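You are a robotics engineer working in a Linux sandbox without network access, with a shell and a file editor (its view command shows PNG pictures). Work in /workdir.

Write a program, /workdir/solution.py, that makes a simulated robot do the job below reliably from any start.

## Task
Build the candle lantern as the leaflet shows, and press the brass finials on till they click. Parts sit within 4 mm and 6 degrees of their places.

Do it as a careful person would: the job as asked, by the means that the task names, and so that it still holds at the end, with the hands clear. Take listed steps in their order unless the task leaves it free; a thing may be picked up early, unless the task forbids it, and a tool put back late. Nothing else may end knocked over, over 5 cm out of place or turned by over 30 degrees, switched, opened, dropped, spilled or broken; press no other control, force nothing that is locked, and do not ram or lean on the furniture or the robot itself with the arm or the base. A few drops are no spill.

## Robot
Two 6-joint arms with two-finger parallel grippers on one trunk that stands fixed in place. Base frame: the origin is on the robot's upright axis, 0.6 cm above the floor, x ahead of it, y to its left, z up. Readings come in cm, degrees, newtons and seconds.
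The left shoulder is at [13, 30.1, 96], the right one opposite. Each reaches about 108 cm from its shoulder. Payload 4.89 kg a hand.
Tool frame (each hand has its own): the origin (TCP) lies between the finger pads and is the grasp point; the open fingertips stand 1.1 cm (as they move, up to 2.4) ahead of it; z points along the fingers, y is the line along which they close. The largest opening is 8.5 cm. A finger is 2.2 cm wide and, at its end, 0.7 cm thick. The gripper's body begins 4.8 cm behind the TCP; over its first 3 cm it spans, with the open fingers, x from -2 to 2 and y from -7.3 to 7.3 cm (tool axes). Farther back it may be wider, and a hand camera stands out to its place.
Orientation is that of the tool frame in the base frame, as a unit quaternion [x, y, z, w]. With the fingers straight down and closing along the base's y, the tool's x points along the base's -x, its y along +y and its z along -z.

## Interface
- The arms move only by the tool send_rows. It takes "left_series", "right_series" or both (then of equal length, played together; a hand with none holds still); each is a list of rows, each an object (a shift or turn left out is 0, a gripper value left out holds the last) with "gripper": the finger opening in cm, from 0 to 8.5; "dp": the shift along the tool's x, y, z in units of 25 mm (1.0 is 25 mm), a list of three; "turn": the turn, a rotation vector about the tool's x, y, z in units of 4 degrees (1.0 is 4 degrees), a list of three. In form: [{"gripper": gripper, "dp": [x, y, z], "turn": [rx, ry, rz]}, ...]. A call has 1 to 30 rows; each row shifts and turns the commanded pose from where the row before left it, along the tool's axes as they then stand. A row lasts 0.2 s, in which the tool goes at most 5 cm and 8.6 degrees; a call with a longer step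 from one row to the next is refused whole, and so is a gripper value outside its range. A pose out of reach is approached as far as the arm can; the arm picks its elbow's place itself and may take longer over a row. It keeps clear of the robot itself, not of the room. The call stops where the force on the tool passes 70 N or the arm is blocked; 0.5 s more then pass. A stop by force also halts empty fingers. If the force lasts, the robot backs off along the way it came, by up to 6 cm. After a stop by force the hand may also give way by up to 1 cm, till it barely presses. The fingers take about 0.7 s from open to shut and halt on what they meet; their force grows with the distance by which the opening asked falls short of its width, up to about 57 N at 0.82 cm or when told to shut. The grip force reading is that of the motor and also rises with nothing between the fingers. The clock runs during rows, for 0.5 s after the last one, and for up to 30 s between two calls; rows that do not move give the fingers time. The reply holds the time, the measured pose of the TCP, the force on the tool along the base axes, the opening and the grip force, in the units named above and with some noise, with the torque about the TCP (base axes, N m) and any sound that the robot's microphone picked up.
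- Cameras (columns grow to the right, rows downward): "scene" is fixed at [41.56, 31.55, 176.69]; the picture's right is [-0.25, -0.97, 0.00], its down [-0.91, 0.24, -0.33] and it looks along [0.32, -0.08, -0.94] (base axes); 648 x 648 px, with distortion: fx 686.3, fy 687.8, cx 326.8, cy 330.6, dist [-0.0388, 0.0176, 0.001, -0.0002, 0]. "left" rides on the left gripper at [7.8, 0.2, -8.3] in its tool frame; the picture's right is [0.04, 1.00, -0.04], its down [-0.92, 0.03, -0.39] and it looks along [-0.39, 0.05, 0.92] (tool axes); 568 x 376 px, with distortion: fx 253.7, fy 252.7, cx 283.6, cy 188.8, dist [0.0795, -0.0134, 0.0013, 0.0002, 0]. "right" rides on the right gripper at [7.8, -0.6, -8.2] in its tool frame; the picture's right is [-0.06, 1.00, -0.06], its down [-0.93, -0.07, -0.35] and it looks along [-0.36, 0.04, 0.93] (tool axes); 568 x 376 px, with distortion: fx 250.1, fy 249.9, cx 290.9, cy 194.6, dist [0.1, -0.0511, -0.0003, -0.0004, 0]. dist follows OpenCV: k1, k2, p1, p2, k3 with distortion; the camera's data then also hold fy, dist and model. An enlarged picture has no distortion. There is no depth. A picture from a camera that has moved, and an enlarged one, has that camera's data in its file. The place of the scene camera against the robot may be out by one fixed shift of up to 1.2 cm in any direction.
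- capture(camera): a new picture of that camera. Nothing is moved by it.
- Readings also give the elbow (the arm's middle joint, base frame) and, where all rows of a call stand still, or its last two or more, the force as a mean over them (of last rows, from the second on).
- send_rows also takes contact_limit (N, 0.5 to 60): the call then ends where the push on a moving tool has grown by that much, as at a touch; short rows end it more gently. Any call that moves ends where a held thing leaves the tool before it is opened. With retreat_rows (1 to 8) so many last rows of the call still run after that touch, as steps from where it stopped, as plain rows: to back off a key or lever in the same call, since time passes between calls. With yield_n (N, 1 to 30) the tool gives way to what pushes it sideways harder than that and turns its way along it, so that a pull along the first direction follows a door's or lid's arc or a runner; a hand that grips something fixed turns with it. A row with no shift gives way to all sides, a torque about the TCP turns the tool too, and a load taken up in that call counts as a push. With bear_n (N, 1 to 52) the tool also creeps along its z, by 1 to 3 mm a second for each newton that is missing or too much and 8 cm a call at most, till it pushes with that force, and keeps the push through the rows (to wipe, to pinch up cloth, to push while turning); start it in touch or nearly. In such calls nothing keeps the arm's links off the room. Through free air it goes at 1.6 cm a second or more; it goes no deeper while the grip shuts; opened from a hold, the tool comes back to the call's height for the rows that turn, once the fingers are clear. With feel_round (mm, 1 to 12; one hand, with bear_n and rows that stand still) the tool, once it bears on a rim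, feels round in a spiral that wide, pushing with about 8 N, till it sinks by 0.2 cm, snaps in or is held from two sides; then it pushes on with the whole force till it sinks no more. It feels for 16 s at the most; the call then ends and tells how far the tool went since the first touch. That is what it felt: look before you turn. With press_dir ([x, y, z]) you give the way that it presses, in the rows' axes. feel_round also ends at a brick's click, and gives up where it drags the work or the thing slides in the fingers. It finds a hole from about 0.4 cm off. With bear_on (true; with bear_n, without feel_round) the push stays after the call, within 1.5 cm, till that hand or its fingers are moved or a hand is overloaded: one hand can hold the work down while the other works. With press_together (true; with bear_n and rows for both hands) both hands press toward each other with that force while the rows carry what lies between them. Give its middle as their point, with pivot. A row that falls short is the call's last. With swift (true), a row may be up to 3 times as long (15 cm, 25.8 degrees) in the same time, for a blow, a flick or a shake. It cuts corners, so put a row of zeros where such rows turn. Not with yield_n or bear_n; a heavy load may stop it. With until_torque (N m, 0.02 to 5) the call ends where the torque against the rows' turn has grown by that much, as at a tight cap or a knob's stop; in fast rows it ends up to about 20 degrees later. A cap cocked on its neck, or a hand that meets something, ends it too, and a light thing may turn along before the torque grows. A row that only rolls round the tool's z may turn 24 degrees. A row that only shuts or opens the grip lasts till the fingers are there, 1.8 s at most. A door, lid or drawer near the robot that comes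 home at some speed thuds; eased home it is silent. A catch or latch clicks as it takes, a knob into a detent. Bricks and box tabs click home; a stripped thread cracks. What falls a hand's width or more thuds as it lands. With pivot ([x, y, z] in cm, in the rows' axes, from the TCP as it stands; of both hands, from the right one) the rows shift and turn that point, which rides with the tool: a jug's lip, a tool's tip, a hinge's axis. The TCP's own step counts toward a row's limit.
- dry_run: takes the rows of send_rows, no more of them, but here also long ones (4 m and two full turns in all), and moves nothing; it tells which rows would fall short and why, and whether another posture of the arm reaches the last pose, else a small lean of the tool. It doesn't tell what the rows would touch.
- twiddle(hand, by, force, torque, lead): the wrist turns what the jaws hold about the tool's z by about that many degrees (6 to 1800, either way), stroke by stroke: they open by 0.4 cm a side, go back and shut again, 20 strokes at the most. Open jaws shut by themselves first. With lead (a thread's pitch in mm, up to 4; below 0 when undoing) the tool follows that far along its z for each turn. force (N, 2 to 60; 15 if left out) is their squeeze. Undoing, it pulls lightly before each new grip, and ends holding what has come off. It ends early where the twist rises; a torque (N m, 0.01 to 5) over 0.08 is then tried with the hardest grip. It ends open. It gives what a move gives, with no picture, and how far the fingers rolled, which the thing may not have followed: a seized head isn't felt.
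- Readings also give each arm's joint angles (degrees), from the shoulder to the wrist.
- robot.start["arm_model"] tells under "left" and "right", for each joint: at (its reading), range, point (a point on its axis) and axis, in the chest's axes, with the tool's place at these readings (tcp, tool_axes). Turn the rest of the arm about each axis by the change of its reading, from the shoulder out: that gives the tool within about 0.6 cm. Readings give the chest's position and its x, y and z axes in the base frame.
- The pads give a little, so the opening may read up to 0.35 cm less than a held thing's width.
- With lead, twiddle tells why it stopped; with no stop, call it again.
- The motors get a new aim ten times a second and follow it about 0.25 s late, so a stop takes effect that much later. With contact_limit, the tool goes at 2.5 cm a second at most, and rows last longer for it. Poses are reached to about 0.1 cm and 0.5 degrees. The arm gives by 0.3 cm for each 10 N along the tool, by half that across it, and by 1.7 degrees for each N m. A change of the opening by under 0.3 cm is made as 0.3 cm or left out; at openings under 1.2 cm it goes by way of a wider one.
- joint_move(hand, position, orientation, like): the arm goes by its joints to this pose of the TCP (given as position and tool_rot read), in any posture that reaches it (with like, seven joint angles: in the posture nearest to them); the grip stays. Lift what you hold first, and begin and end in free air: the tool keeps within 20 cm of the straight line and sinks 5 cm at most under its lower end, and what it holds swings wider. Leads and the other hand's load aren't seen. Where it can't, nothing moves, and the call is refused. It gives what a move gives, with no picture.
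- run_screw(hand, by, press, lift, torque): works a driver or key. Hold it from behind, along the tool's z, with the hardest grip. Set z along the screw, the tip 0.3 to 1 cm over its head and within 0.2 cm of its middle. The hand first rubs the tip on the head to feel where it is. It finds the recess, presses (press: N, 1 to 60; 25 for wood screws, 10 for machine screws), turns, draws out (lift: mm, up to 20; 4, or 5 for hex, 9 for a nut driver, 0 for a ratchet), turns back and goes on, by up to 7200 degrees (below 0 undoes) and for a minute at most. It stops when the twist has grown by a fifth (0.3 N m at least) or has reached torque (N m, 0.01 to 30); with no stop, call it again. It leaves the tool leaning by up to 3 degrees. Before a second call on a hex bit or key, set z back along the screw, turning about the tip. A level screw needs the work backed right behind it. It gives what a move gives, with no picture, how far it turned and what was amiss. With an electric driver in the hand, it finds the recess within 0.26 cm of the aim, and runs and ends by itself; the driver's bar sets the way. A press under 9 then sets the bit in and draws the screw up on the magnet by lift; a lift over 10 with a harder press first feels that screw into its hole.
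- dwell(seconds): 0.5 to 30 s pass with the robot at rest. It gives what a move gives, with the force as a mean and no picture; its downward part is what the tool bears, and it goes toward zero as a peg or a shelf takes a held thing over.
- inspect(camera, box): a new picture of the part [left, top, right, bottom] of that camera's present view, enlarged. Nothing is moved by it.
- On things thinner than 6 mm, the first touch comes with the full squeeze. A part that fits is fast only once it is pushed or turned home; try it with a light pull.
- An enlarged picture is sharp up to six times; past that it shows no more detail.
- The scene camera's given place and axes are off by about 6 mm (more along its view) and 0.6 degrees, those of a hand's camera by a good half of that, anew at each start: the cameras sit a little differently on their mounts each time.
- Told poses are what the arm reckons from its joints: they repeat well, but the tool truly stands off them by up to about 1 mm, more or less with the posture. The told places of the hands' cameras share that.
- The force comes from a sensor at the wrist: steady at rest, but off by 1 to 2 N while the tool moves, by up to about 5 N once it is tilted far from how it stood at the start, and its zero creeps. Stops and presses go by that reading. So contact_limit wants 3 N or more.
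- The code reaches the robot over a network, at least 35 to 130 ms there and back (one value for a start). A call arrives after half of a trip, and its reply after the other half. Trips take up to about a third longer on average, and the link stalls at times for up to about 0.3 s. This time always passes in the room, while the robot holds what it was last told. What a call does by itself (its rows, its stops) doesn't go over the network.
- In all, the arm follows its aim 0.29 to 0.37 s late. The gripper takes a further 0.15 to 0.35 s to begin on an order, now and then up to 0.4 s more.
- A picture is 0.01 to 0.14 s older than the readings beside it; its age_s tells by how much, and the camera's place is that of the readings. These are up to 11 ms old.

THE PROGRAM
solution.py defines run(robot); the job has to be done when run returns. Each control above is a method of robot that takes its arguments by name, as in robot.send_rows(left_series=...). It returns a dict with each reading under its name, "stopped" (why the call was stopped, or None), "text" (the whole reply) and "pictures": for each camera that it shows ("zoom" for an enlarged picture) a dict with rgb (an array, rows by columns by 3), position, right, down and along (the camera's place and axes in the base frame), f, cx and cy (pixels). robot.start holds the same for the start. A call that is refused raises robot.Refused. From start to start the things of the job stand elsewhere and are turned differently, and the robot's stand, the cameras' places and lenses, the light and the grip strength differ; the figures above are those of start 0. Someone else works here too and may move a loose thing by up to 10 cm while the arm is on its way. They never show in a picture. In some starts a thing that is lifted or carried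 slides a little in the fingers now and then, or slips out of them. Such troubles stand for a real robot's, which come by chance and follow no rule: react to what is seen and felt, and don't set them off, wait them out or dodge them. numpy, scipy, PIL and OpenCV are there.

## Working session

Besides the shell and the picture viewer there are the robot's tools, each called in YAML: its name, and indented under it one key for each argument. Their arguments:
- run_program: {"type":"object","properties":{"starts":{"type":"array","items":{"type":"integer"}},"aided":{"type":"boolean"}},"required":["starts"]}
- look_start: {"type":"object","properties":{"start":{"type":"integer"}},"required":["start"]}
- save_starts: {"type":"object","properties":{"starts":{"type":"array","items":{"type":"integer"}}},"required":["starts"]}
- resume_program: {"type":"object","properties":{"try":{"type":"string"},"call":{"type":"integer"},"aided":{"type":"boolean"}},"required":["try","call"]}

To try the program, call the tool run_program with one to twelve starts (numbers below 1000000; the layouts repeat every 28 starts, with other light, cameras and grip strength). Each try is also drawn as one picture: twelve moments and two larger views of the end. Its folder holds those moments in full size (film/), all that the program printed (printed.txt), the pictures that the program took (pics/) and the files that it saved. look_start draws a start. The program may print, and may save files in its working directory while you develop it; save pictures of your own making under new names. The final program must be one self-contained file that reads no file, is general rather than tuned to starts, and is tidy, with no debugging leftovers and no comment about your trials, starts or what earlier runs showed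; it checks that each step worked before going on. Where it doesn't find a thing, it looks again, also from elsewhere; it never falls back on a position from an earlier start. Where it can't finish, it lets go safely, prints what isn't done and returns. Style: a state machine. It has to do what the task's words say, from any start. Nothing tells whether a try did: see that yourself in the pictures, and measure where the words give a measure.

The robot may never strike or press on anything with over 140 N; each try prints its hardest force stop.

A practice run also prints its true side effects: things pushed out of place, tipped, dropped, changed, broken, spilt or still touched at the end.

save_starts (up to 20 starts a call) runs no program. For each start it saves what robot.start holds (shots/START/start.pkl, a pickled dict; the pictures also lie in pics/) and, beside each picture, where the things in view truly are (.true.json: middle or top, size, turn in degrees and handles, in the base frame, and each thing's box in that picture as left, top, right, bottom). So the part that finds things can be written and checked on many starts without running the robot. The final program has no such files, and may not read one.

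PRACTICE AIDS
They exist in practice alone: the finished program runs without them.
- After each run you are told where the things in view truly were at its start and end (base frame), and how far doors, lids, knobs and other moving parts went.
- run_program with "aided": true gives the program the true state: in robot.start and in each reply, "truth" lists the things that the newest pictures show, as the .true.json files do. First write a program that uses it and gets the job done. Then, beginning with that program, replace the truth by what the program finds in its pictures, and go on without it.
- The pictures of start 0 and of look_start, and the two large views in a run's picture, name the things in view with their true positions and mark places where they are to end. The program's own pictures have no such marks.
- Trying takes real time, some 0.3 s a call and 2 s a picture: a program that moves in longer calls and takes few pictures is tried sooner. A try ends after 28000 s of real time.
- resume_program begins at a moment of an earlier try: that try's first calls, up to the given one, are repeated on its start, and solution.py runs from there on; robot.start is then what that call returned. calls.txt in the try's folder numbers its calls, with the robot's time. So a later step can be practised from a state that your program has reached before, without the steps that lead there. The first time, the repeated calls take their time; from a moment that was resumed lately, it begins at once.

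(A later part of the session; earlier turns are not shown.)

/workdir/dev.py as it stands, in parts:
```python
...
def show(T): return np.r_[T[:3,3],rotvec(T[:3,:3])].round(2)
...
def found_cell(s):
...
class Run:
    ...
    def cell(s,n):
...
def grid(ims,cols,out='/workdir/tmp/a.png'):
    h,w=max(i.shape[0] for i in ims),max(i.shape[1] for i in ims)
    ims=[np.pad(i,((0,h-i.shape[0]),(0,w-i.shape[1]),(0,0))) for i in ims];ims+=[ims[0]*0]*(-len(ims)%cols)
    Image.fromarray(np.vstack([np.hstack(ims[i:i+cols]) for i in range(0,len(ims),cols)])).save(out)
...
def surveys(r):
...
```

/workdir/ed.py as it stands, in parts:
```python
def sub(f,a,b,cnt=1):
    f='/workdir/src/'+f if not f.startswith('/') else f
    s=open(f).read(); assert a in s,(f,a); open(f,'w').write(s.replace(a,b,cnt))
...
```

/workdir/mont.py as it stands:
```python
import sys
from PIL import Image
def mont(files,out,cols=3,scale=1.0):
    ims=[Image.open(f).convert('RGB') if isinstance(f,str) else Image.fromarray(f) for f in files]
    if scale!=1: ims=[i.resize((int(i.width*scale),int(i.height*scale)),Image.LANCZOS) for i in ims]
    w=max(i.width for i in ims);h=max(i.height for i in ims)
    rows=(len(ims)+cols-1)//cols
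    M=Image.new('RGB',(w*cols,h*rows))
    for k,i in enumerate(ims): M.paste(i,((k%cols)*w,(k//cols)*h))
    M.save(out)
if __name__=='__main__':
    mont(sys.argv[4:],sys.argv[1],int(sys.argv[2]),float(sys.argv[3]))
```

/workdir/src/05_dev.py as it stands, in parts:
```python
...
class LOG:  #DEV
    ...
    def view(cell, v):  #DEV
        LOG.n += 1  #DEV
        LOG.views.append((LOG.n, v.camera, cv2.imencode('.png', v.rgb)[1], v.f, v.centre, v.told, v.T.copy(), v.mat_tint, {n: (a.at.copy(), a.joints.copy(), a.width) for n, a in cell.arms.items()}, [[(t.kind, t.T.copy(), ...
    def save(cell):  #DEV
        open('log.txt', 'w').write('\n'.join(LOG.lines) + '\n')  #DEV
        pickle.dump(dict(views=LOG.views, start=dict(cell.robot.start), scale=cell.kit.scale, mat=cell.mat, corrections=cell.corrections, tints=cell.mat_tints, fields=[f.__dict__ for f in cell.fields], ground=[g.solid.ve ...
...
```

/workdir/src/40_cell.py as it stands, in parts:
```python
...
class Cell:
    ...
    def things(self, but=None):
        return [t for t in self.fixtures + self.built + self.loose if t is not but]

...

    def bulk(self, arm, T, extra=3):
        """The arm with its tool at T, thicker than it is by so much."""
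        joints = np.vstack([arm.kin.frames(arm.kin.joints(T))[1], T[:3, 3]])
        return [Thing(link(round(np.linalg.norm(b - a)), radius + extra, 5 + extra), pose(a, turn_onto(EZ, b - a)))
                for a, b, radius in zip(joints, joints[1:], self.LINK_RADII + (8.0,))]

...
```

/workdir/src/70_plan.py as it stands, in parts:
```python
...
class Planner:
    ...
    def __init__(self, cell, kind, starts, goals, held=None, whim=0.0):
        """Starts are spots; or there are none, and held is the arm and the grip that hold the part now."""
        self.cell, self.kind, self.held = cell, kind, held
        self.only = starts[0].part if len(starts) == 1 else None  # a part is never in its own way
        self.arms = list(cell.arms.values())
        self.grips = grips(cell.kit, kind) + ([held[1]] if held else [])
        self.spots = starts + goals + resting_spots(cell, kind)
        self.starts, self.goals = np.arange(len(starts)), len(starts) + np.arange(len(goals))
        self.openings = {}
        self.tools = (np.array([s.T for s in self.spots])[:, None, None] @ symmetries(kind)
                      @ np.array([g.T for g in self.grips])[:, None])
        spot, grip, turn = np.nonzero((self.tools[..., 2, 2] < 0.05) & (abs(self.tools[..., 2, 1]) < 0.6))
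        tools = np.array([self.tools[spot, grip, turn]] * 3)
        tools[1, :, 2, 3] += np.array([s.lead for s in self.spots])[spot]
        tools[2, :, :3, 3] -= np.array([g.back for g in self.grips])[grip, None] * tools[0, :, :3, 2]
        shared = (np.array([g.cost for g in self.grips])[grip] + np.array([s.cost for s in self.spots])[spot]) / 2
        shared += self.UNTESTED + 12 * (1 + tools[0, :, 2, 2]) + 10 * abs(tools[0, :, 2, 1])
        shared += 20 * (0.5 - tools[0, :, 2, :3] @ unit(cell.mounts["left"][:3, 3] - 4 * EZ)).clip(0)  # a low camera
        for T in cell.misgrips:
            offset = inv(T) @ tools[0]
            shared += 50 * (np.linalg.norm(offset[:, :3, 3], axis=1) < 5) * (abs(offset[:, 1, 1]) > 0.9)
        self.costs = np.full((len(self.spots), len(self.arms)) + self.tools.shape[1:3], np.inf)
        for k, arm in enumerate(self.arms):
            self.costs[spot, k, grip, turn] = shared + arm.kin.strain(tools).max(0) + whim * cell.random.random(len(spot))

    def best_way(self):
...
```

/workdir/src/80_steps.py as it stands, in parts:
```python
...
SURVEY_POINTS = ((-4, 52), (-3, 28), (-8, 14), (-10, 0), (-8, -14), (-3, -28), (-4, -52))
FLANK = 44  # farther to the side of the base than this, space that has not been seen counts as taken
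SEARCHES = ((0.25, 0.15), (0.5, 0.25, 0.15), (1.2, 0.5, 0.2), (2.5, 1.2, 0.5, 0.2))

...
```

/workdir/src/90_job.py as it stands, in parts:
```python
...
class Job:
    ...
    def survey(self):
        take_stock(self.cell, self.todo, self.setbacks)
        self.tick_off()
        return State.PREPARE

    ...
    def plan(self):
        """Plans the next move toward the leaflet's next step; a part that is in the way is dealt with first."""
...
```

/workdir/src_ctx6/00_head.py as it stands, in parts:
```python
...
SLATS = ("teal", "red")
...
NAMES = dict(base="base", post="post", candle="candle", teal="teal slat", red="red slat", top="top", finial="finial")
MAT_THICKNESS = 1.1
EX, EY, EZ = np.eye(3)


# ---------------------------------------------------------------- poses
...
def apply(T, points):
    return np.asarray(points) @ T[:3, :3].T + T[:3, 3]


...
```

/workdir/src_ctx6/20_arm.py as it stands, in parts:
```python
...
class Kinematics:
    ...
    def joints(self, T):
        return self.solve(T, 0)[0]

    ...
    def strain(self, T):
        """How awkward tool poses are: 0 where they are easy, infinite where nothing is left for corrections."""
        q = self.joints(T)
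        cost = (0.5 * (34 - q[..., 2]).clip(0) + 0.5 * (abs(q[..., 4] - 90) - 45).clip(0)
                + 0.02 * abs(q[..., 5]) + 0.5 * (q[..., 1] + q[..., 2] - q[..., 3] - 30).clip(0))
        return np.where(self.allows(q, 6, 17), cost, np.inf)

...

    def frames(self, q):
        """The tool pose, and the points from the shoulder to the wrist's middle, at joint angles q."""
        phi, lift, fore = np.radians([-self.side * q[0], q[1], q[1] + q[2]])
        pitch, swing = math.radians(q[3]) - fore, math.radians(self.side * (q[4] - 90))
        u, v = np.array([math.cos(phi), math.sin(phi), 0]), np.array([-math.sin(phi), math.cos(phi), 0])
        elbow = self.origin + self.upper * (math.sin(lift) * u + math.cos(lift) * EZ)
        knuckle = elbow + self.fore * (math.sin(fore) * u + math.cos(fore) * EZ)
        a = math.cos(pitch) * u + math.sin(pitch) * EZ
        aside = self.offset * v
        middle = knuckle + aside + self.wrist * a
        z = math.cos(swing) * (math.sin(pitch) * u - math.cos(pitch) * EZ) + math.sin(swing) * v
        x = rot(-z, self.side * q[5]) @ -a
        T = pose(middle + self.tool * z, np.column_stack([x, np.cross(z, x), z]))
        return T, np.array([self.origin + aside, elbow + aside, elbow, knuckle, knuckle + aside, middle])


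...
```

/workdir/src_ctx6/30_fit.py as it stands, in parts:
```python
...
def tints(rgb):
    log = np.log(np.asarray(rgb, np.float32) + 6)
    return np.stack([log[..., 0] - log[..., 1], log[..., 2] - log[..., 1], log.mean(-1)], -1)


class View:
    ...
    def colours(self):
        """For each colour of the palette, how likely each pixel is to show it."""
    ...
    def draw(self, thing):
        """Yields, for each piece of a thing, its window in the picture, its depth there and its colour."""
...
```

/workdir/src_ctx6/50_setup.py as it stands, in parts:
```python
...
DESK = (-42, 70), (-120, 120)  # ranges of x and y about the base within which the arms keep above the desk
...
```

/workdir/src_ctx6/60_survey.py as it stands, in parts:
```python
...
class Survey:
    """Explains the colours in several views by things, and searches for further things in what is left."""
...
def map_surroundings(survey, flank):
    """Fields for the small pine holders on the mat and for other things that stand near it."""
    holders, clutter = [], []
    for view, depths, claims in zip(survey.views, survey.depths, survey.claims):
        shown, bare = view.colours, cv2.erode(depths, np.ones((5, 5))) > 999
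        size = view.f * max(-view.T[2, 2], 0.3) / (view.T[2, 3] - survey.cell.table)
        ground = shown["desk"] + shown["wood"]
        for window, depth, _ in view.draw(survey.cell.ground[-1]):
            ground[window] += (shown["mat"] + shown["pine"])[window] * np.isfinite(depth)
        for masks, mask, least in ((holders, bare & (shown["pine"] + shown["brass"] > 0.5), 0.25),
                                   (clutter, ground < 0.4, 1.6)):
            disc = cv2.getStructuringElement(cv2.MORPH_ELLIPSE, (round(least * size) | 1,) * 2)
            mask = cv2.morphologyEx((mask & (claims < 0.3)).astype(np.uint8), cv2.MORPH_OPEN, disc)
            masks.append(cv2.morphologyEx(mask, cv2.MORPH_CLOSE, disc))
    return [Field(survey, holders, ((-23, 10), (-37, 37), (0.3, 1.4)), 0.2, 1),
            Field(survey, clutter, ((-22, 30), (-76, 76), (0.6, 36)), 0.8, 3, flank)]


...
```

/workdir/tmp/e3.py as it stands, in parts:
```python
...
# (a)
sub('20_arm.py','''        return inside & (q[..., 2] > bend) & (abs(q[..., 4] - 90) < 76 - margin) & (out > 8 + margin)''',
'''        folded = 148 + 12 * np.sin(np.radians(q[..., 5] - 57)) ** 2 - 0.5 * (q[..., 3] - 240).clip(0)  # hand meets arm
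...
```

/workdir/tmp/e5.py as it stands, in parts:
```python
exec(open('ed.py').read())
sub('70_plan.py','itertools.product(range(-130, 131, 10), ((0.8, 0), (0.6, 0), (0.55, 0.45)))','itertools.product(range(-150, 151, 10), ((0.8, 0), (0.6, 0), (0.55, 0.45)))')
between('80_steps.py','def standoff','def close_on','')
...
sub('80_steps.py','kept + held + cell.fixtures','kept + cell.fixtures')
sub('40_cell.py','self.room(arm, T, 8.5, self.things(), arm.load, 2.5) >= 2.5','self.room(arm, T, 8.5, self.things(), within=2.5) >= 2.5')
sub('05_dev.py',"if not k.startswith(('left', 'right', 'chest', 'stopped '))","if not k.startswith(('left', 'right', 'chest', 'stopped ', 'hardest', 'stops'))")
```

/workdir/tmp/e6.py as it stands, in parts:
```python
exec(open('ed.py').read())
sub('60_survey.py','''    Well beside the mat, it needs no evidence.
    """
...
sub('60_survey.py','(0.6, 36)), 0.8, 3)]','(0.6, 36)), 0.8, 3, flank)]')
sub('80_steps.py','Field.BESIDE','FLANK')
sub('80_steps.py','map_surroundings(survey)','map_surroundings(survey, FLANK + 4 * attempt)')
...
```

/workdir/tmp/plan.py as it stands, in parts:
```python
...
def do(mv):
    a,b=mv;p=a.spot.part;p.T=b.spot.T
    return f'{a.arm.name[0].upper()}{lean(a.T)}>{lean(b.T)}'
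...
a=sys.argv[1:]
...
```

```bash
cd /workdir && cat > tmp/p28.py <<'E'
from dev import *
r=Run(28)
b,c,views=next(surveys(r))
print('mat',show(c.mat))
s=Survey(c,views,c.things());F=map_surroundings(s,FLANK)[1]
H=F.filled.sum(2)*0.8
im=cv2.applyColorMap((H*7).clip(0,255).astype(np.uint8),cv2.COLORMAP_VIRIDIS)[::-1,::-1,::-1]
im=cv2.resize(im,None,fx=3,fy=3,interpolation=cv2.INTER_NEAREST)
arm=c.arms['right'];q=np.array([6,60,50,114,72,-81.])
print(apply(inv(c.mat),arm.kin.frames(q)[1]))
ims=[v.rgb for v in views if v.camera=='right'][:3]+[views[-3].rgb,im,r.L['start']['pictures']['right']['rgb']]
grid(ims,3)
E
./py tmp/p28.py
```

```text
mat [84.04 16.61 76.61  0.    0.   -2.86]
[[-77.073 -49.188  19.383]
 [-40.706 -43.516  40.633]
 [-38.641 -56.754  40.633]
 [ -2.242 -51.078  27.225]
 [ -4.307 -37.84   27.225]
 [  5.55  -36.303  27.922]]
```

View /workdir/tmp/a.png

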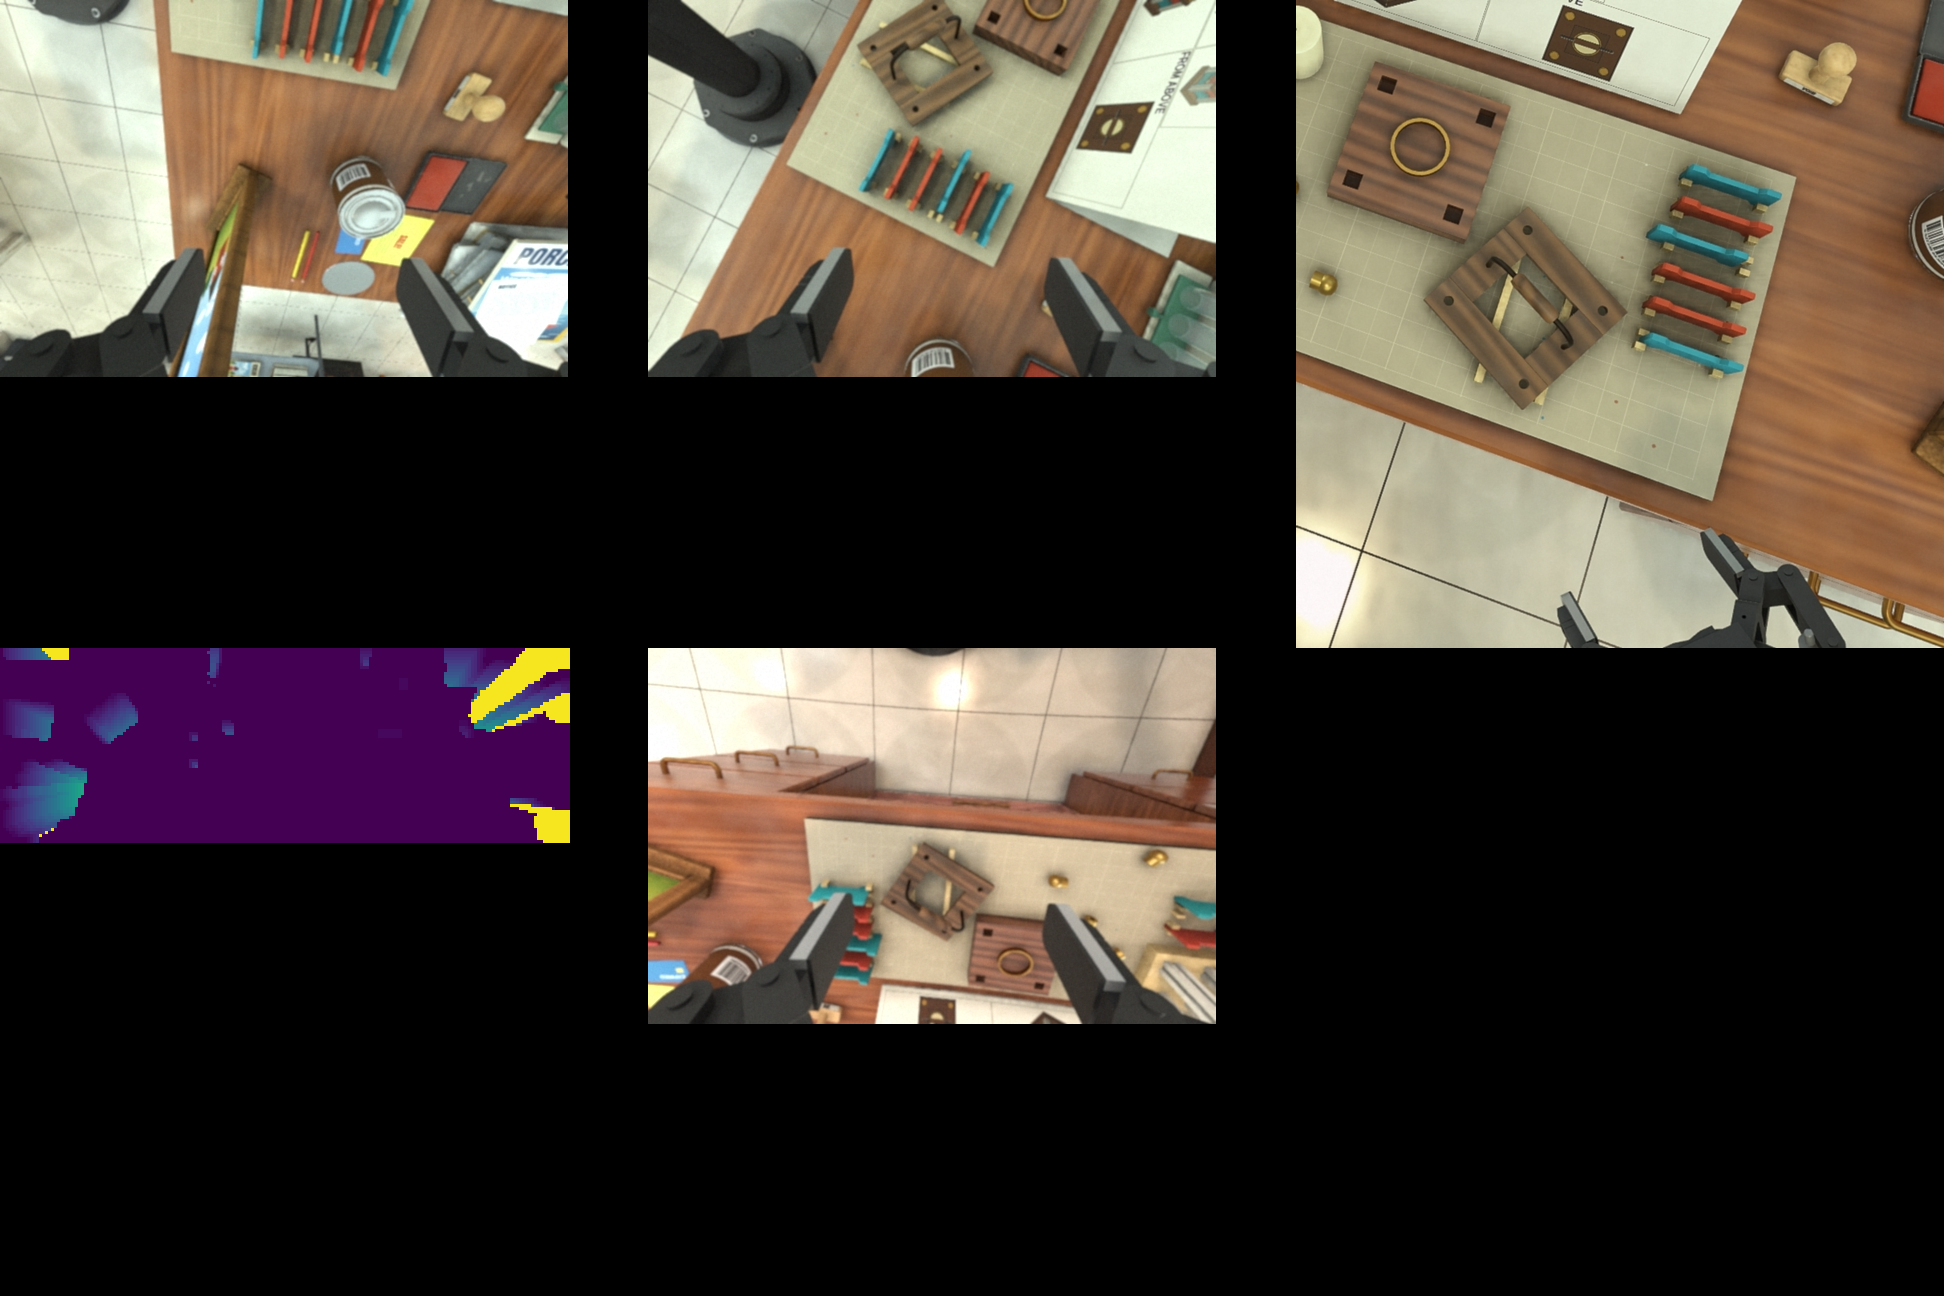

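```bash
cd /workdir && cat > tmp/flanks.py <<'E'
from dev import *
ims=[]
for s in map(int,sys.argv[1:]):
    r=Run(s);b,c,views=next(surveys(r))
    L=[v for v in views if v.camera=='left'];R=[v for v in views if v.camera=='right']
    for v in (L[0],R[0]):
        im=cv2.resize(v.rgb,None,fx=.55,fy=.55,interpolation=cv2.INTER_AREA);cv2.putText(im,f'{s} {v.camera}',(5,15),0,.5,(255,255,0),2);ims.append(im)
grid(ims,6)
E
./py tmp/flanks.py 28 29 30 31 32 33 35 36 39 41 44 37
```

```text
Traceback (most recent call last):
  File "/workdir/tmp/flanks.py", line 4, in <module>
    r=Run(s);b,c,views=next(surveys(r))
                       ~~~~^^^^^^^^^^^^
  File "/workdir/dev.py", line 128, in surveys
    for l in open(r.dir+'/log.txt'):
             ~~~~^^^^^^^^^^^^^^^^^^
FileNotFoundError: [Errno 2] No such file or directory: '/workdir/runs/009_start37/log.txt'
```

View /workdir/tmp/a.png

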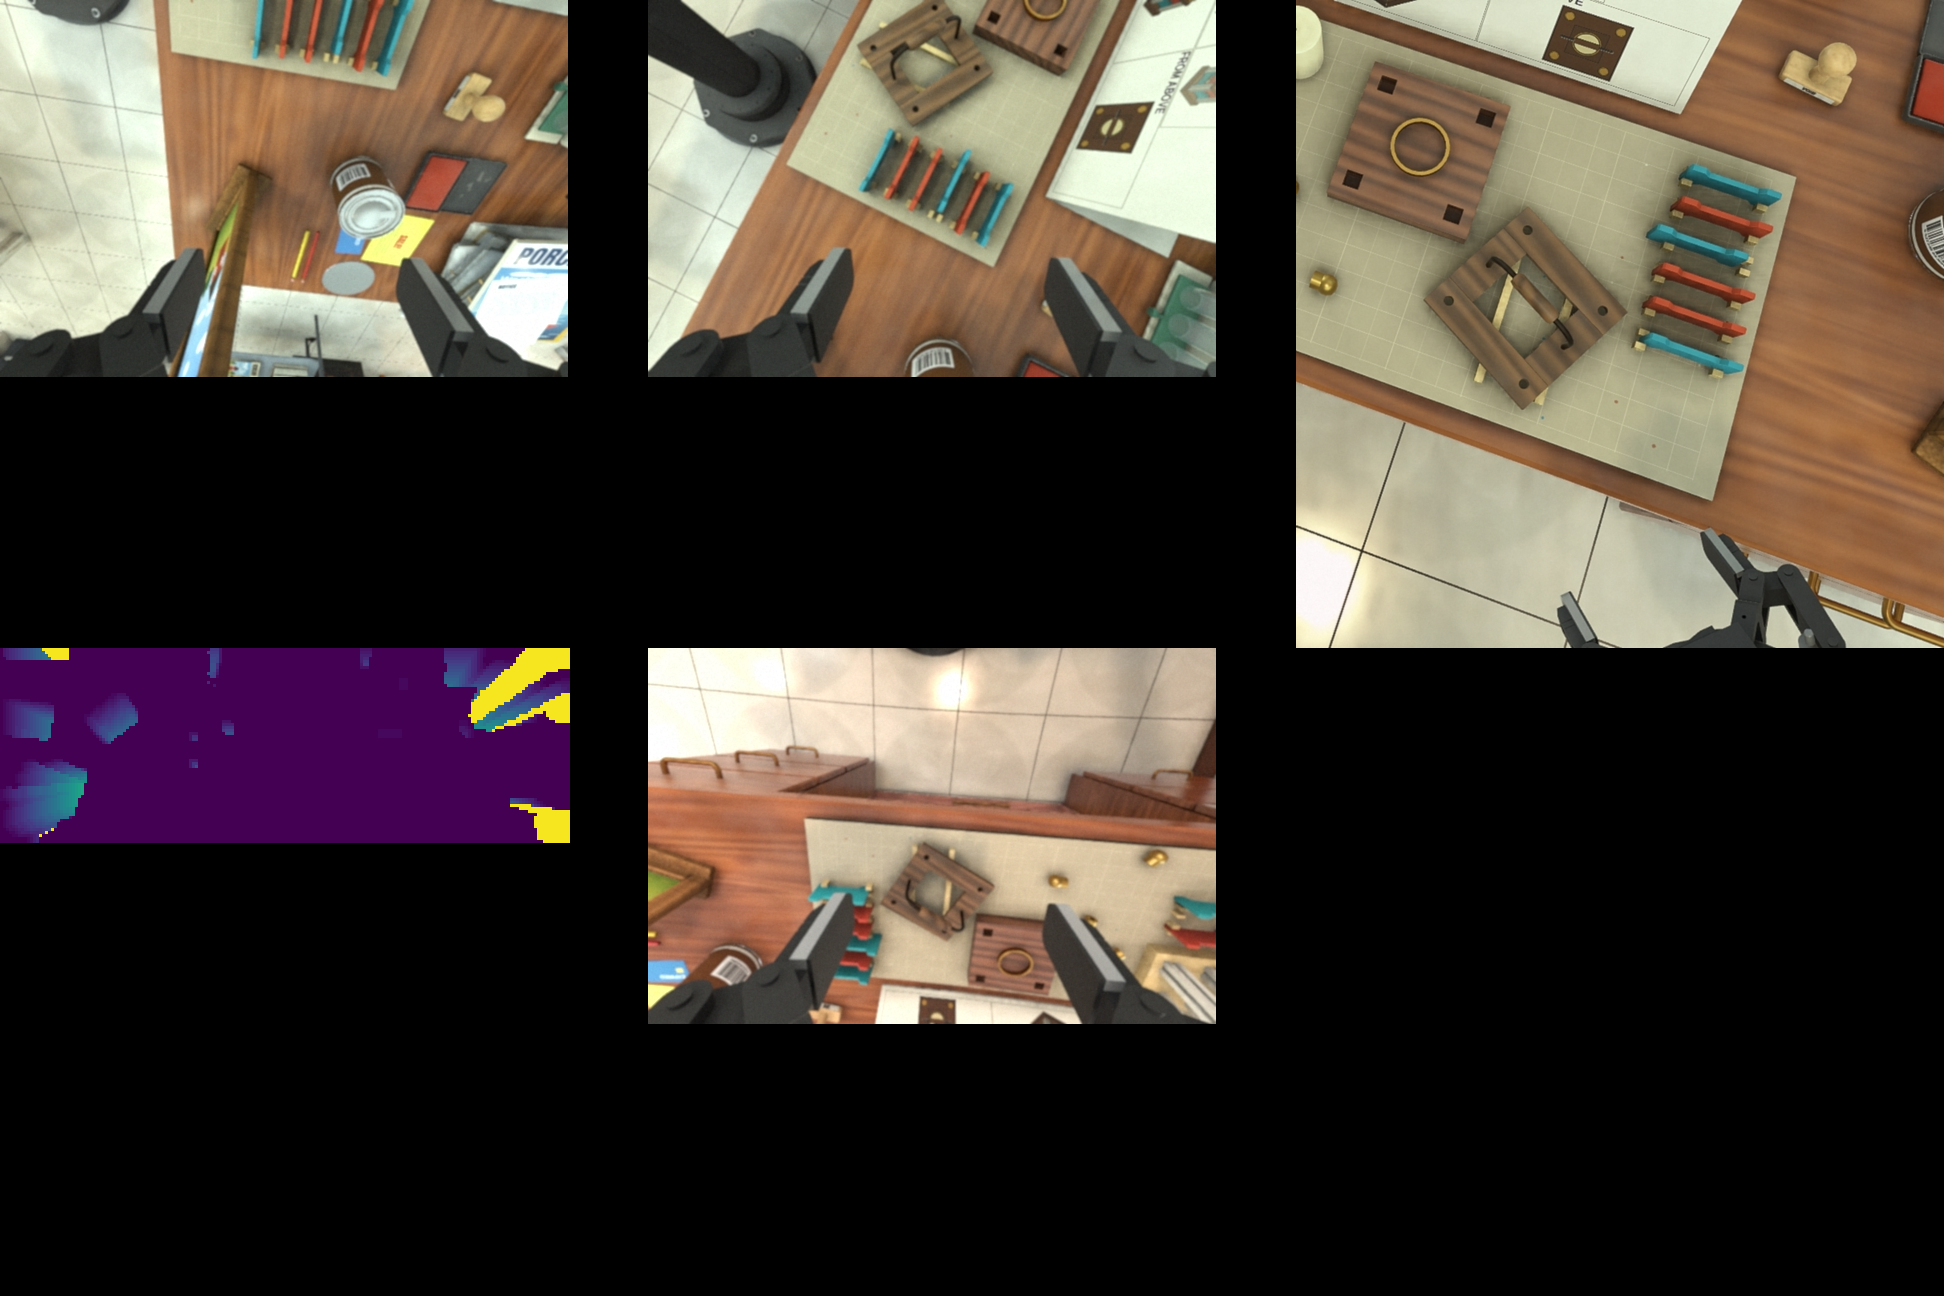

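```bash
cd /workdir && ./py tmp/flanks.py 28 29 30 31 32 33 35 36 39 41 44 17 && echo ok
```

```text
Traceback (most recent call last):
  File "/workdir/tmp/flanks.py", line 4, in <module>
    r=Run(s);b,c,views=next(surveys(r))
  File "/workdir/dev.py", line 85, in __init__
    s.L=pickle.load(open(s.dir+'/log.pkl','rb'));s.V={v[0]:v for v in s.L['views']};s.kit=Kit(s.L['scale'])
                    ~~~~^^^^^^^^^^^^^^^^^^^^^^^
FileNotFoundError: [Errno 2] No such file or directory: '/workdir/runs/019_start17/log.pkl'
```

```bash
cd /workdir && ./py tmp/flanks.py 28 29 30 31 32 33 35 36 39 41 44 12 && echo ok
```

```text
ok
```

View /workdir/tmp/a.png

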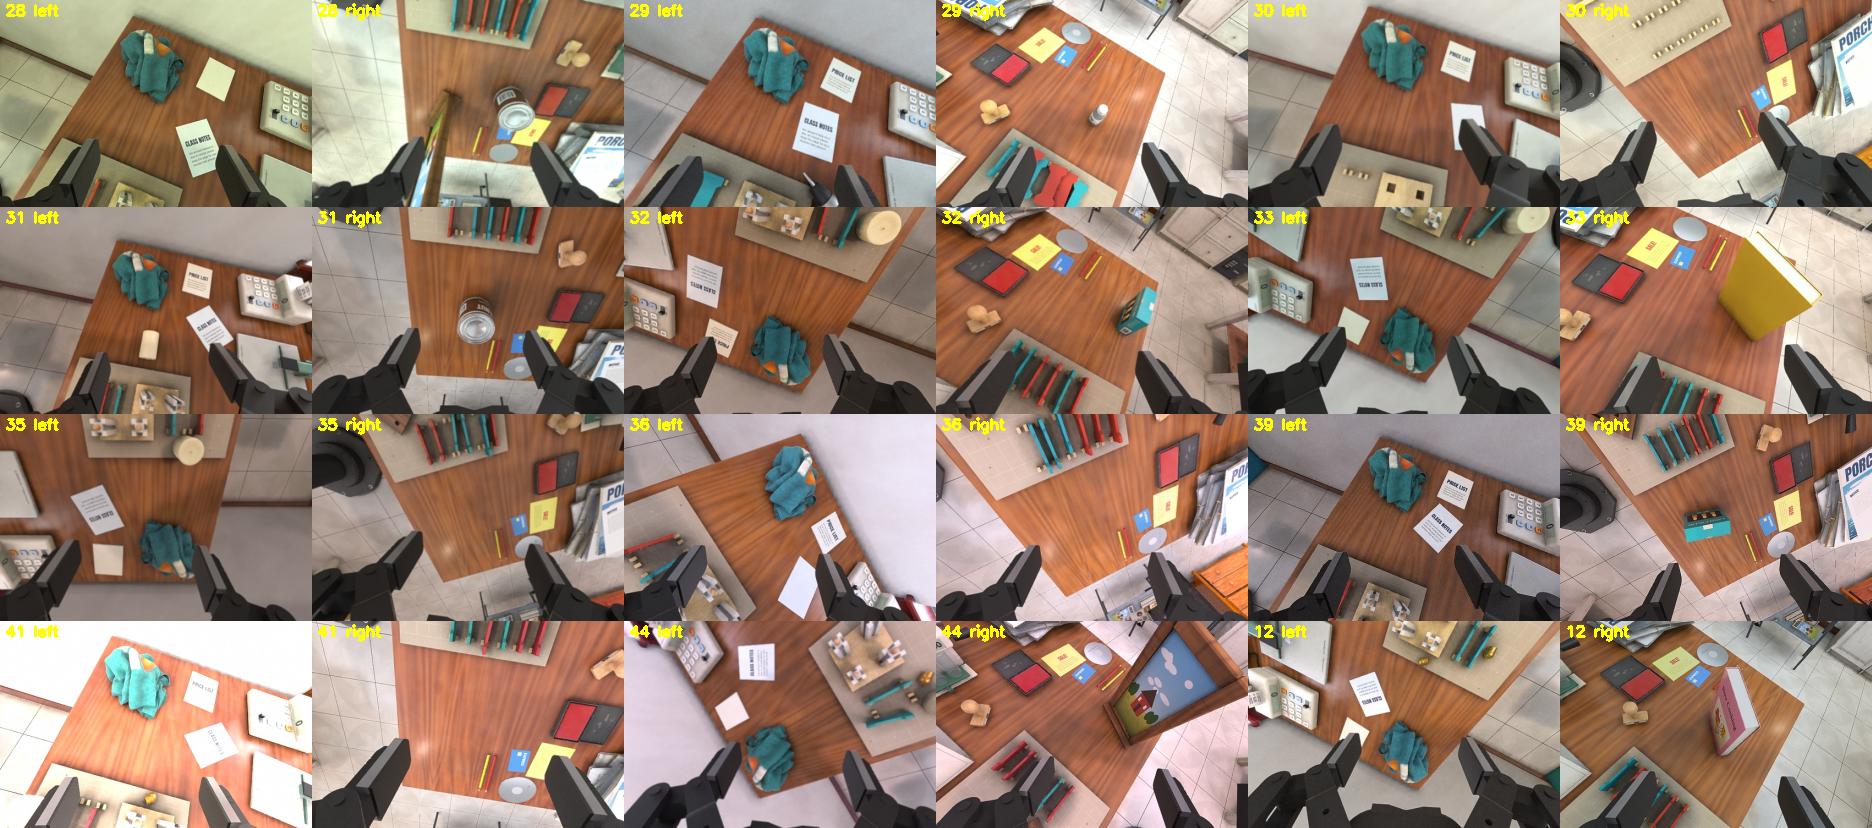

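```bash
cd /workdir && cat > tmp/flanks2.py <<'E'
from dev import *
ims=[]
for s in map(int,sys.argv[1:]):
    r=Run(s);b,c,views=next(surveys(r))
    v=[v for v in views if v.camera=='right'][0]
    t=tints(cv2.blur(v.rgb.astype(np.float32),(5,5)));desk=v.colours['desk']>0.6
    m=np.median(t[desk],0);d=t-m
    print(s,m,np.percentile(d[desk],(5,95),axis=0).T.round(2).tolist())
    old=v.colours['desk']+v.colours['wood']<0.4
    new=(d[...,2]<-0.3)|(abs(d[...,0])>0.13)|(d[...,1]<-0.13)
    im=v.rgb.copy();im[old]//=3;im[new&~old]=(0,255,0)
    im=cv2.resize(im,None,fx=.55,fy=.55,interpolation=cv2.INTER_AREA);cv2.putText(im,f'{s}',(5,15),0,.5,(255,255,0),2);ims.append(im)
grid(ims,4)
E
./py tmp/flanks2.py 28 29 30 31 32 33 35 36 39 41 44 12; cat tmp/plan.py; cat tmp/plan.sh
```

```text
28 [ 0.329 -0.382  4.744] [[-0.06, 0.06], [-0.12, 0.06], [-0.35, 0.15]]
29 [ 0.452 -0.349  4.842] [[-0.05, 0.06], [-0.11, 0.08], [-0.26, 0.18]]
30 [ 0.412 -0.332  4.847] [[-0.03, 0.07], [-0.08, 0.05], [-0.3, 0.1]]
31 [ 0.445 -0.441  4.516] [[-0.05, 0.04], [-0.1, 0.1], [-0.19, 0.14]]
32 [ 0.473 -0.411  4.674] [[-0.04, 0.05], [-0.13, 0.08], [-0.22, 0.13]]
33 [ 0.461 -0.252  4.767] [[-0.05, 0.07], [-0.11, 0.06], [-0.19, 0.13]]
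35 [ 0.412 -0.34   4.616] [[-0.03, 0.05], [-0.11, 0.05], [-0.26, 0.12]]
36 [ 0.468 -0.356  4.871] [[-0.04, 0.05], [-0.12, 0.1], [-0.2, 0.13]]
39 [ 0.434 -0.311  4.688] [[-0.03, 0.06], [-0.1, 0.05], [-0.3, 0.15]]
41 [ 0.46  -0.23   4.901] [[-0.04, 0.05], [-0.09, 0.06], [-0.2, 0.13]]
44 [ 0.483 -0.279  4.656] [[-0.04, 0.06], [-0.11, 0.06], [-0.37, 0.21]]
12 [ 0.364 -0.39   4.626] [[-0.04, 0.06], [-0.13, 0.08], [-0.26, 0.18]]
from dev import *
def lean(T): return round(angle_between(T[:3,2],-EZ))
def do(mv):
    a,b=mv;p=a.spot.part;p.T=b.spot.T
    return f'{a.arm.name[0].upper()}{lean(a.T)}>{lean(b.T)}'
def sim(s,verbose=False):
    cell,tiers=found_cell(s);out=[];t0=time.time();worst=0;steps=leaflet_steps(cell.kit,tiers);aside=[]
    for k in range(6):
        T,way=base_place(cell,steps)
        p=next(itertools.chain(way,hemmed_in(cell,T,steps)),None)
        if p is not None:
            mv=move_aside(cell,p);out.append('ASIDE-'+p.kind+(do(mv) if mv else 'FAIL'))
            if not mv: break
        elif T is not cell.base.T:
            out.append('BASE%.1f/%.0f'%gap(T,cell.base.T));mv=Planner(cell,'base',[Spot(cell.base.T,0.0,part=cell.base)],[Spot(T,0.0)]).first_move();out[-1]+=do(mv) if mv else 'FAIL';cell.base.T=T
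        else: break
    for step in steps:
        txt=''
        for k in range(6):
            t1=time.time()
            goal=seat_of(cell.base.T,step);parts=[p for p in cell.loose if p.kind==step.kind]
            P=Planner(cell,step.kind,[spot_of(cell,p) for p in parts],[goal]);mv=P.first_move()
            if mv is None:
                d=lambda o:min(np.linalg.norm(o.middle-p.middle) for p in parts)
                for o in sorted([o for o in cell.loose if o not in parts+aside and d(o)<11],key=d):
                    mv=move_aside(cell,o)
                    if mv: aside.append(o);txt+='(aside-'+o.kind+')';break
            worst=max(worst,time.time()-t1)
            if mv is None:
                txt+='FAIL(%s%s)'%('' if np.isfinite(P.costs[P.goals]).any() else 'goal','' if np.isfinite(P.costs[P.starts]).any() else 'start')
                p=parts[0]
                if verbose:
                    for o in cell.loose: print('   ',o.kind,apply(inv(cell.mat),o.middle).round(1),round(angle_between(o.T[:3,2],EZ)),o in aside)
                    print([apply(inv(cell.mat),q).round() for q in bare_places(cell,step.kind)])
                break
            a,b=mv;p=a.spot.part;txt+=do(mv)+('' if b.spot is goal else '@%d '%apply(inv(cell.mat),p.middle)[0])
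            o=cell.other(a.arm)
            if not [T for T in cell.watch_poses(o) if all(clearance(*cell.balls(a.arm,W),cell.bulk(o,T),4)>=4 for W in (a.T,b.T))]: txt+='NOPARK'
            if verbose: print(step.kind,txt,round(P.total),len(P.tested),round(time.time()-t1,1),round(a.opening-a.grip.width,1),round(b.opening-a.grip.width,1),a.arm.kin.joints(a.T).round(),a.arm.kin.joints(b.T).round())
            if b.spot is goal: break
        cell.loose.remove(p);p.T=cell.base.T@step.seat;cell.built.append(p)
        if verbose or txt.count('>')!=1 or 'A' in txt: out.append(step.kind[0]+':'+txt)
    print(s,round(time.time()-t0),round(worst),' '.join(out),flush=True)
a=sys.argv[1:]
for s in [int(x) for x in a if x!='v']: sim(s,'v' in a)
(timeout 570 ./py tmp/plan.py 0 1 2 3 4 5 6 7 8 > tmp/o1.txt & timeout 570 ./py tmp/plan.py 37 10 11 12 13 14 15 16 17 > tmp/o2.txt; wait); cat tmp/o1.txt tmp/o2.txt
```

View /workdir/tmp/a.png

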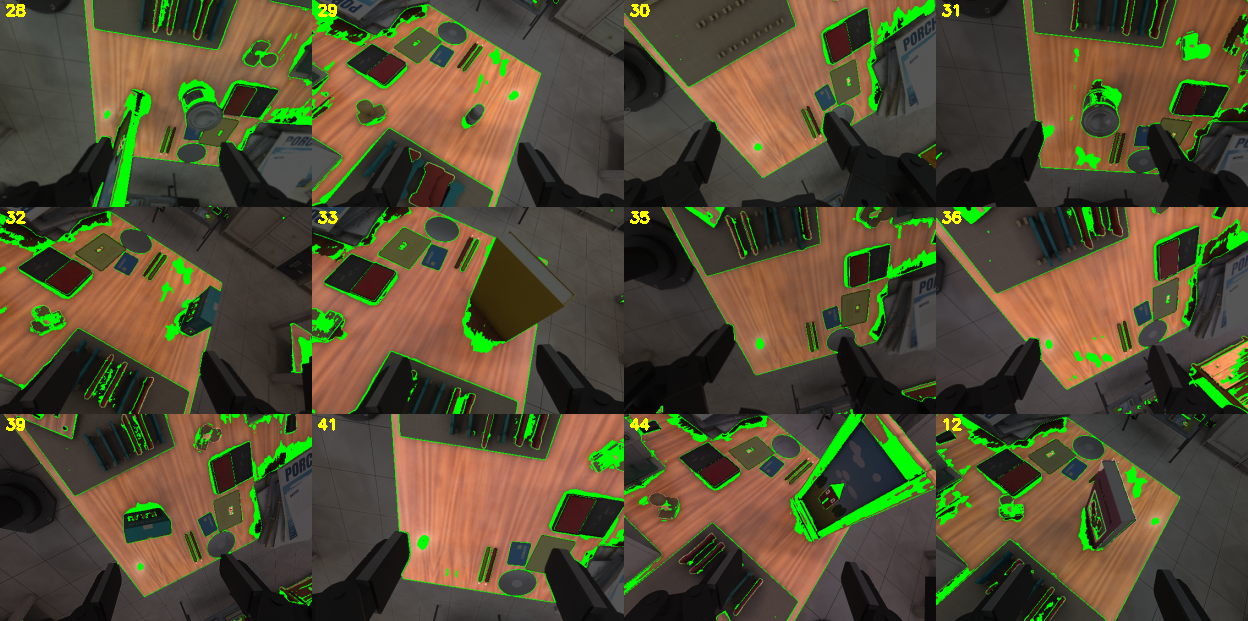

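```bash
cd /workdir && grep -n "DESK\b" src/*.py | head -3; python3 - <<'E'
exec(open('ed.py').read())
sub('60_survey.py','''        ground = shown["desk"] + shown["wood"]
        for window, depth, _ in view.draw(survey.cell.ground[-1]):
            ground[window] += (shown["mat"] + shown["pine"])[window] * np.isfinite(depth)
''','''        brown, shade = shown["desk"] + shown["wood"], tints(cv2.blur(view.rgb, (5, 5)))[..., 2]
        ground = brown * (shade > np.median(shade[shown["desk"] >= 0.6 * shown["desk"].max()]) - 0.3)
        for window, depth, _ in view.draw(survey.cell.ground[-1]):
            np.copyto(ground[window], (brown + shown["mat"] + shown["pine"])[window], where=np.isfinite(depth))
''')
sub('20_arm.py','''    def frames(self, q):''','''    def outposts(self, T):
        """For tool poses T: the wrist's middle, and two points of the forearm near it."""
        q = np.radians(self.joints(T))[..., None]
        out = np.cos(q[..., 0, :]) * EX - self.side * np.sin(q[..., 0, :]) * EY
        upper, fore = (np.sin(a) * out + np.cos(a) * EZ for a in (q[..., 1, :], q[..., 1, :] + q[..., 2, :]))
        return [T[..., :3, 3] - self.tool * T[..., :3, 2]] + [
            self.origin + self.upper * upper + share * self.fore * fore for share in (0.6, 1.0)]

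    def frames(self, q):''')
sub('40_cell.py','''    def bulk(self, arm''','''    def trespass(self, arm, T):
        """How far the arm, at tool poses T, reaches into the space beside the mat, where tall things may stand."""
        x, y, z = np.moveaxis(apply(inv(self.mat), arm.kin.outposts(T)), -1, 0)
        return (np.min([x - DESK[0][0], abs(y) - FLANK, TALLEST - z], axis=0).max(0) + max(self.LINK_RADII)).clip(0)

    def bulk(self, arm''')
sub('70_plan.py','''            self.costs[spot, k, grip, turn] = shared + arm.kin.strain(tools).max(0) + whim * cell.random.random(len(spot))
''','''            self.costs[spot, k, grip, turn] = (shared + arm.kin.strain(tools).max(0) + TRES * cell.trespass(arm, tools[0])
                                               + whim * cell.random.random(len(spot)))
''')
sub('80_steps.py','''FLANK = 44  # farther to the side of the base than this, space that has not been seen counts as taken
''','')
sub('00_head.py','''MAT_THICKNESS = 1.1
''','''MAT_THICKNESS = 1.1
FLANK, TALLEST = 44, 36  # other things may stand from so far to the side of the base on, and be so tall
TRES = 4
''')
sub('60_survey.py','(0.6, 36)','(0.6, TALLEST)')
s=open('tmp/plan.py').read()
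s=s.replace("a,b=mv;p=a.spot.part;txt+=do(mv)","a,b=mv;tr.append((round(float(max(cell.trespass(a.arm,a.T),cell.trespass(a.arm,b.T)))),a.arm.name[0]+step.kind[0]));p=a.spot.part;txt+=do(mv)").replace("aside=[]\n","aside=[];tr=[]\n").replace("' '.join(out),flush","' '.join(out),'|',*['%d%s'%t for t in sorted(tr)[::-1][:7]],flush")
s=s.replace("a=sys.argv[1:]","import dev;dev.TRES=float(os.environ.get('TRES',4))\na=sys.argv[1:]")
open('tmp/plan.py','w').write(s)
E
TRES=0 bash tmp/plan.sh | sed 's/^\([0-9]*\).*|/\1/'; bash tmp/plan.sh | cut -c1-330
```

```text
src/50_setup.py:5:DESK = (-42, 70), (-120, 120)  # ranges of x and y about the base within which the arms keep above the desk
src/50_setup.py:71:    cell.ground = [slab(cell, *DESK, (-40, 0))]
src/80_steps.py:91:        cell.ground = [slab(cell, *DESK, (-40, -MAT_THICKNESS)), slab(cell, *measure_mat(survey), (-2, 0))]
0 17rr 14rt 7rf 1lp 1lp 1lf 0lt
1 24rt 19rt 19rr 17rt 17rr 10rt 10rt
2 13rr 11rt 11rt 11rr 3rt 3lp 3lp
3 16rt 16rr 14rr 10rt 7rt 6rr 5rf
4 16rt 9rt 4lp 3lp 1lt 0rf 0lt
5 13rr 12rt 6rt 6rt 6rr 6rr 5rf
6 17rr 7rf 5lf 1lp 1lp 0lt 0lt
7 5lf 4lc 2lp 1lp 0lt 0lt 0lt
8 1lp 0lt 0lt 0lt 0lt 0lt 0lr
37 12rt 12rt 12rr 9rr 8rf 5lr 2lp
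10 17rr 13rr 12rr 8rt 8lf 4rf 1lp
11 0lt 0lt 0lt 0lt 0lt 0lr 0lr
12 17rr 14lf 13rt 1lt 1lp 0rf 0lt
13 17rr 14rt 13lf 7rt 7rt 7rr 7rr
14 7lc 6rf 2lp 2lp 0lt 0lt 0lt
15 0lt 0lt 0lt 0lt 0lt 0lr 0lr
16 17rf 14rt 14rr 11rt 11rr 10rr 10rr
17 4lf 1lp 1lp 0lt 0lt 0lt 0lt
0 19 2 f:L12>10@-11 L20>70 | 14rt 0lt 0lt 0lt 0lt 0lr 0lr
1 56 5 ASIDE-finialL17>0 t:L33>60@-13 L72>18 t:R31>60@-13 L72>18 t:(aside-red)L30>30@1 L31>60@-13 L72>18 t:(aside-red)L18>15@1 (aside-red)L14>15@-11 L36>60@-13 L72>18 r:L30>60@-13 L54>36 r:L30>60@-13 L54>36 r:L30>60@-13 L54>36 r:L37>60@-13 L54>36 | 16rt 3lf 0lt 0lt 0lt 0lt 0lt
2 24 3 f:L57>30@-12 R20>20 f:L12>10@-12 L20>70 | 5rt 5rt 3rt 3lp 0rt 0rr 0rr
3 19 3 c:L40>50@-14 R10>10 | 3rt 2rf 0rt 0rt 0rr 0rr 0rc
4 19 2 t:L27>27@-7 L0>0 | 16rt 0rf 0lt 0lt 0lt 0lt 0lt
5 32 4 f:L43>40@-11 R20>70 | 2rr 2rr 0rt 0rt 0rt 0rt 0rt
6 32 10 r:L36>36@-14 L0>0 f:L1>0@-11 L60>30 | 5lf 0lt 0lt 0lt 0lt 0lt 0lr
7 18 4  | 0lt 0lt 0lt 0lt 0lt 0lr 0lr
8 26 5  | 0lt 0lt 0lt 0lt 0lt 0lr 0lr
37 29 5 BASE4.2/8L0>0 r:R18>18@-16 L0>0 | 6rt 3rr 3rr 2lp 0lt 0lt 0lt
10 22 2 ASIDE-finialL7>10 BASE4.2/8L0>0 | 6rr 6lf 3rt 1rr 1lp 1lp 0rr
11 22 3 f:L30>0@-10 L20>70 | 0lt 0lt 0lt 0lt 0lt 0lr 0lr
12 19 3 f:L21>20@-10 R60>30 f:FAIL(start) | 14lf 13rt 1lp 0rf 0lt 0lt 0lt
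13 32 7 f:L10>10@-12 R60>30 f:L12>10@-12 L20>70 | 13lf 4rt 4rt 3lp 1lf 0rt 0rr
14 21 4  | 0lt 0lt 0lt 0lt 0lt 0lr 0lr
15 24 2 c:L31>60@-14 L0>0 | 0lt 0lt 0lt 0lt 0lt 0lr 0lr
16 26 4 BASE4.2/24L8>8 r:R27>27@-15 L9>9 f:R41>40@-11 L20>70 | 5rt 5rt 5rr 2rr 1lp 0rt 0rr
17 22 4 f:L1>0@-11 L20>70 | 4lf 0lt 0lt 0lt 0lt 0lt 0lr
```

```bash
cd /workdir && python3 - <<'E'
exec(open('ed.py').read())
sub('00_head.py','TRES = 4\n','')
sub('70_plan.py','TRES *','4 *')
s=open('tmp/plan.py').read()
s=s.replace("cell,tiers=found_cell(s);","cell,tiers=found_cell(int(s)) if s.isdigit() else run_cell(s);").replace("[int(x) for x in a if x!='v']","[x for x in a if x!='v']")
s=s.replace("def sim(","""def run_cell(name):
    r=Run(int(name[1:]) if name[0]=='r' else name);b,c,views=next(surveys(r));c=r.cell(min(k for k in r.V if k>b))
    c.fields=map_surroundings(Survey(c,views,c.things()),FLANK)
    H=c.fields[1].filled.sum(2)*0.8
    Image.fromarray(cv2.resize(cv2.applyColorMap((H*7).clip(0,255).astype(np.uint8),cv2.COLORMAP_VIRIDIS)[::-1,::-1,::-1],None,fx=2,fy=2,interpolation=cv2.INTER_NEAREST)).save(f'tmp/H_{name}.png')
    return c,SLATS
def sim(""")
open('tmp/plan.py','w').write(s)
E
(./py tmp/plan.py r28 r33 r44 r31 > tmp/o1.txt & ./py tmp/plan.py r32 r12 r39 r35 > tmp/o2.txt; wait); cat tmp/o1.txt tmp/o2.txt | cut -c1-300
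./py -c "
from dev import *
grid([np.pad(np.array(Image.open(f'tmp/H_r{s}.png')),((2,2),(2,2),(0,0))) for s in (28,33,44,31,32,12,39,35)],3)"
```

```text
r28 27 4 t:L36>36@-13 L0>0 f:L20>20@-11 L20>70 | 0lt 0lt 0lt 0lt 0lt 0lt 0lr
r33 27 3 f:L40>40@-11 R20>70 | 2rt 2rt 1rt 0rt 0rt 0rr 0rr
r44 26 4 BASE4.2/24L8>8 r:R27>27@-15 L9>9 f:R43>40@-11 L20>70 | 5rt 5rt 4rr 2rr 1lp 0rt 0rr
r31 19 3 c:L41>50@-14 R10>10 | 3rt 0rt 0rt 0rr 0rr 0rr 0rf
r32 20 2 t:L27>27@-6 L0>0 t:L45>45@-6 L0>0 | 0rf 0lt 0lt 0lt 0lt 0lt 0lt
r12 29 5 f:L2>0@-10 L60>30 f:L21>20@-10 R60>30 f:L15>0@-10 R60>30 | 13rt 1lp 0rf 0rf 0lt 0lt 0lt
r39 24 4 f:L30>0@-11 L20>70 | 0lt 0lt 0lt 0lt 0lt 0lr 0lr
r35 22 4 f:L19>0@-12 R20>70 | 0rf 0lt 0lt 0lt 0lt 0lt 0lr
```

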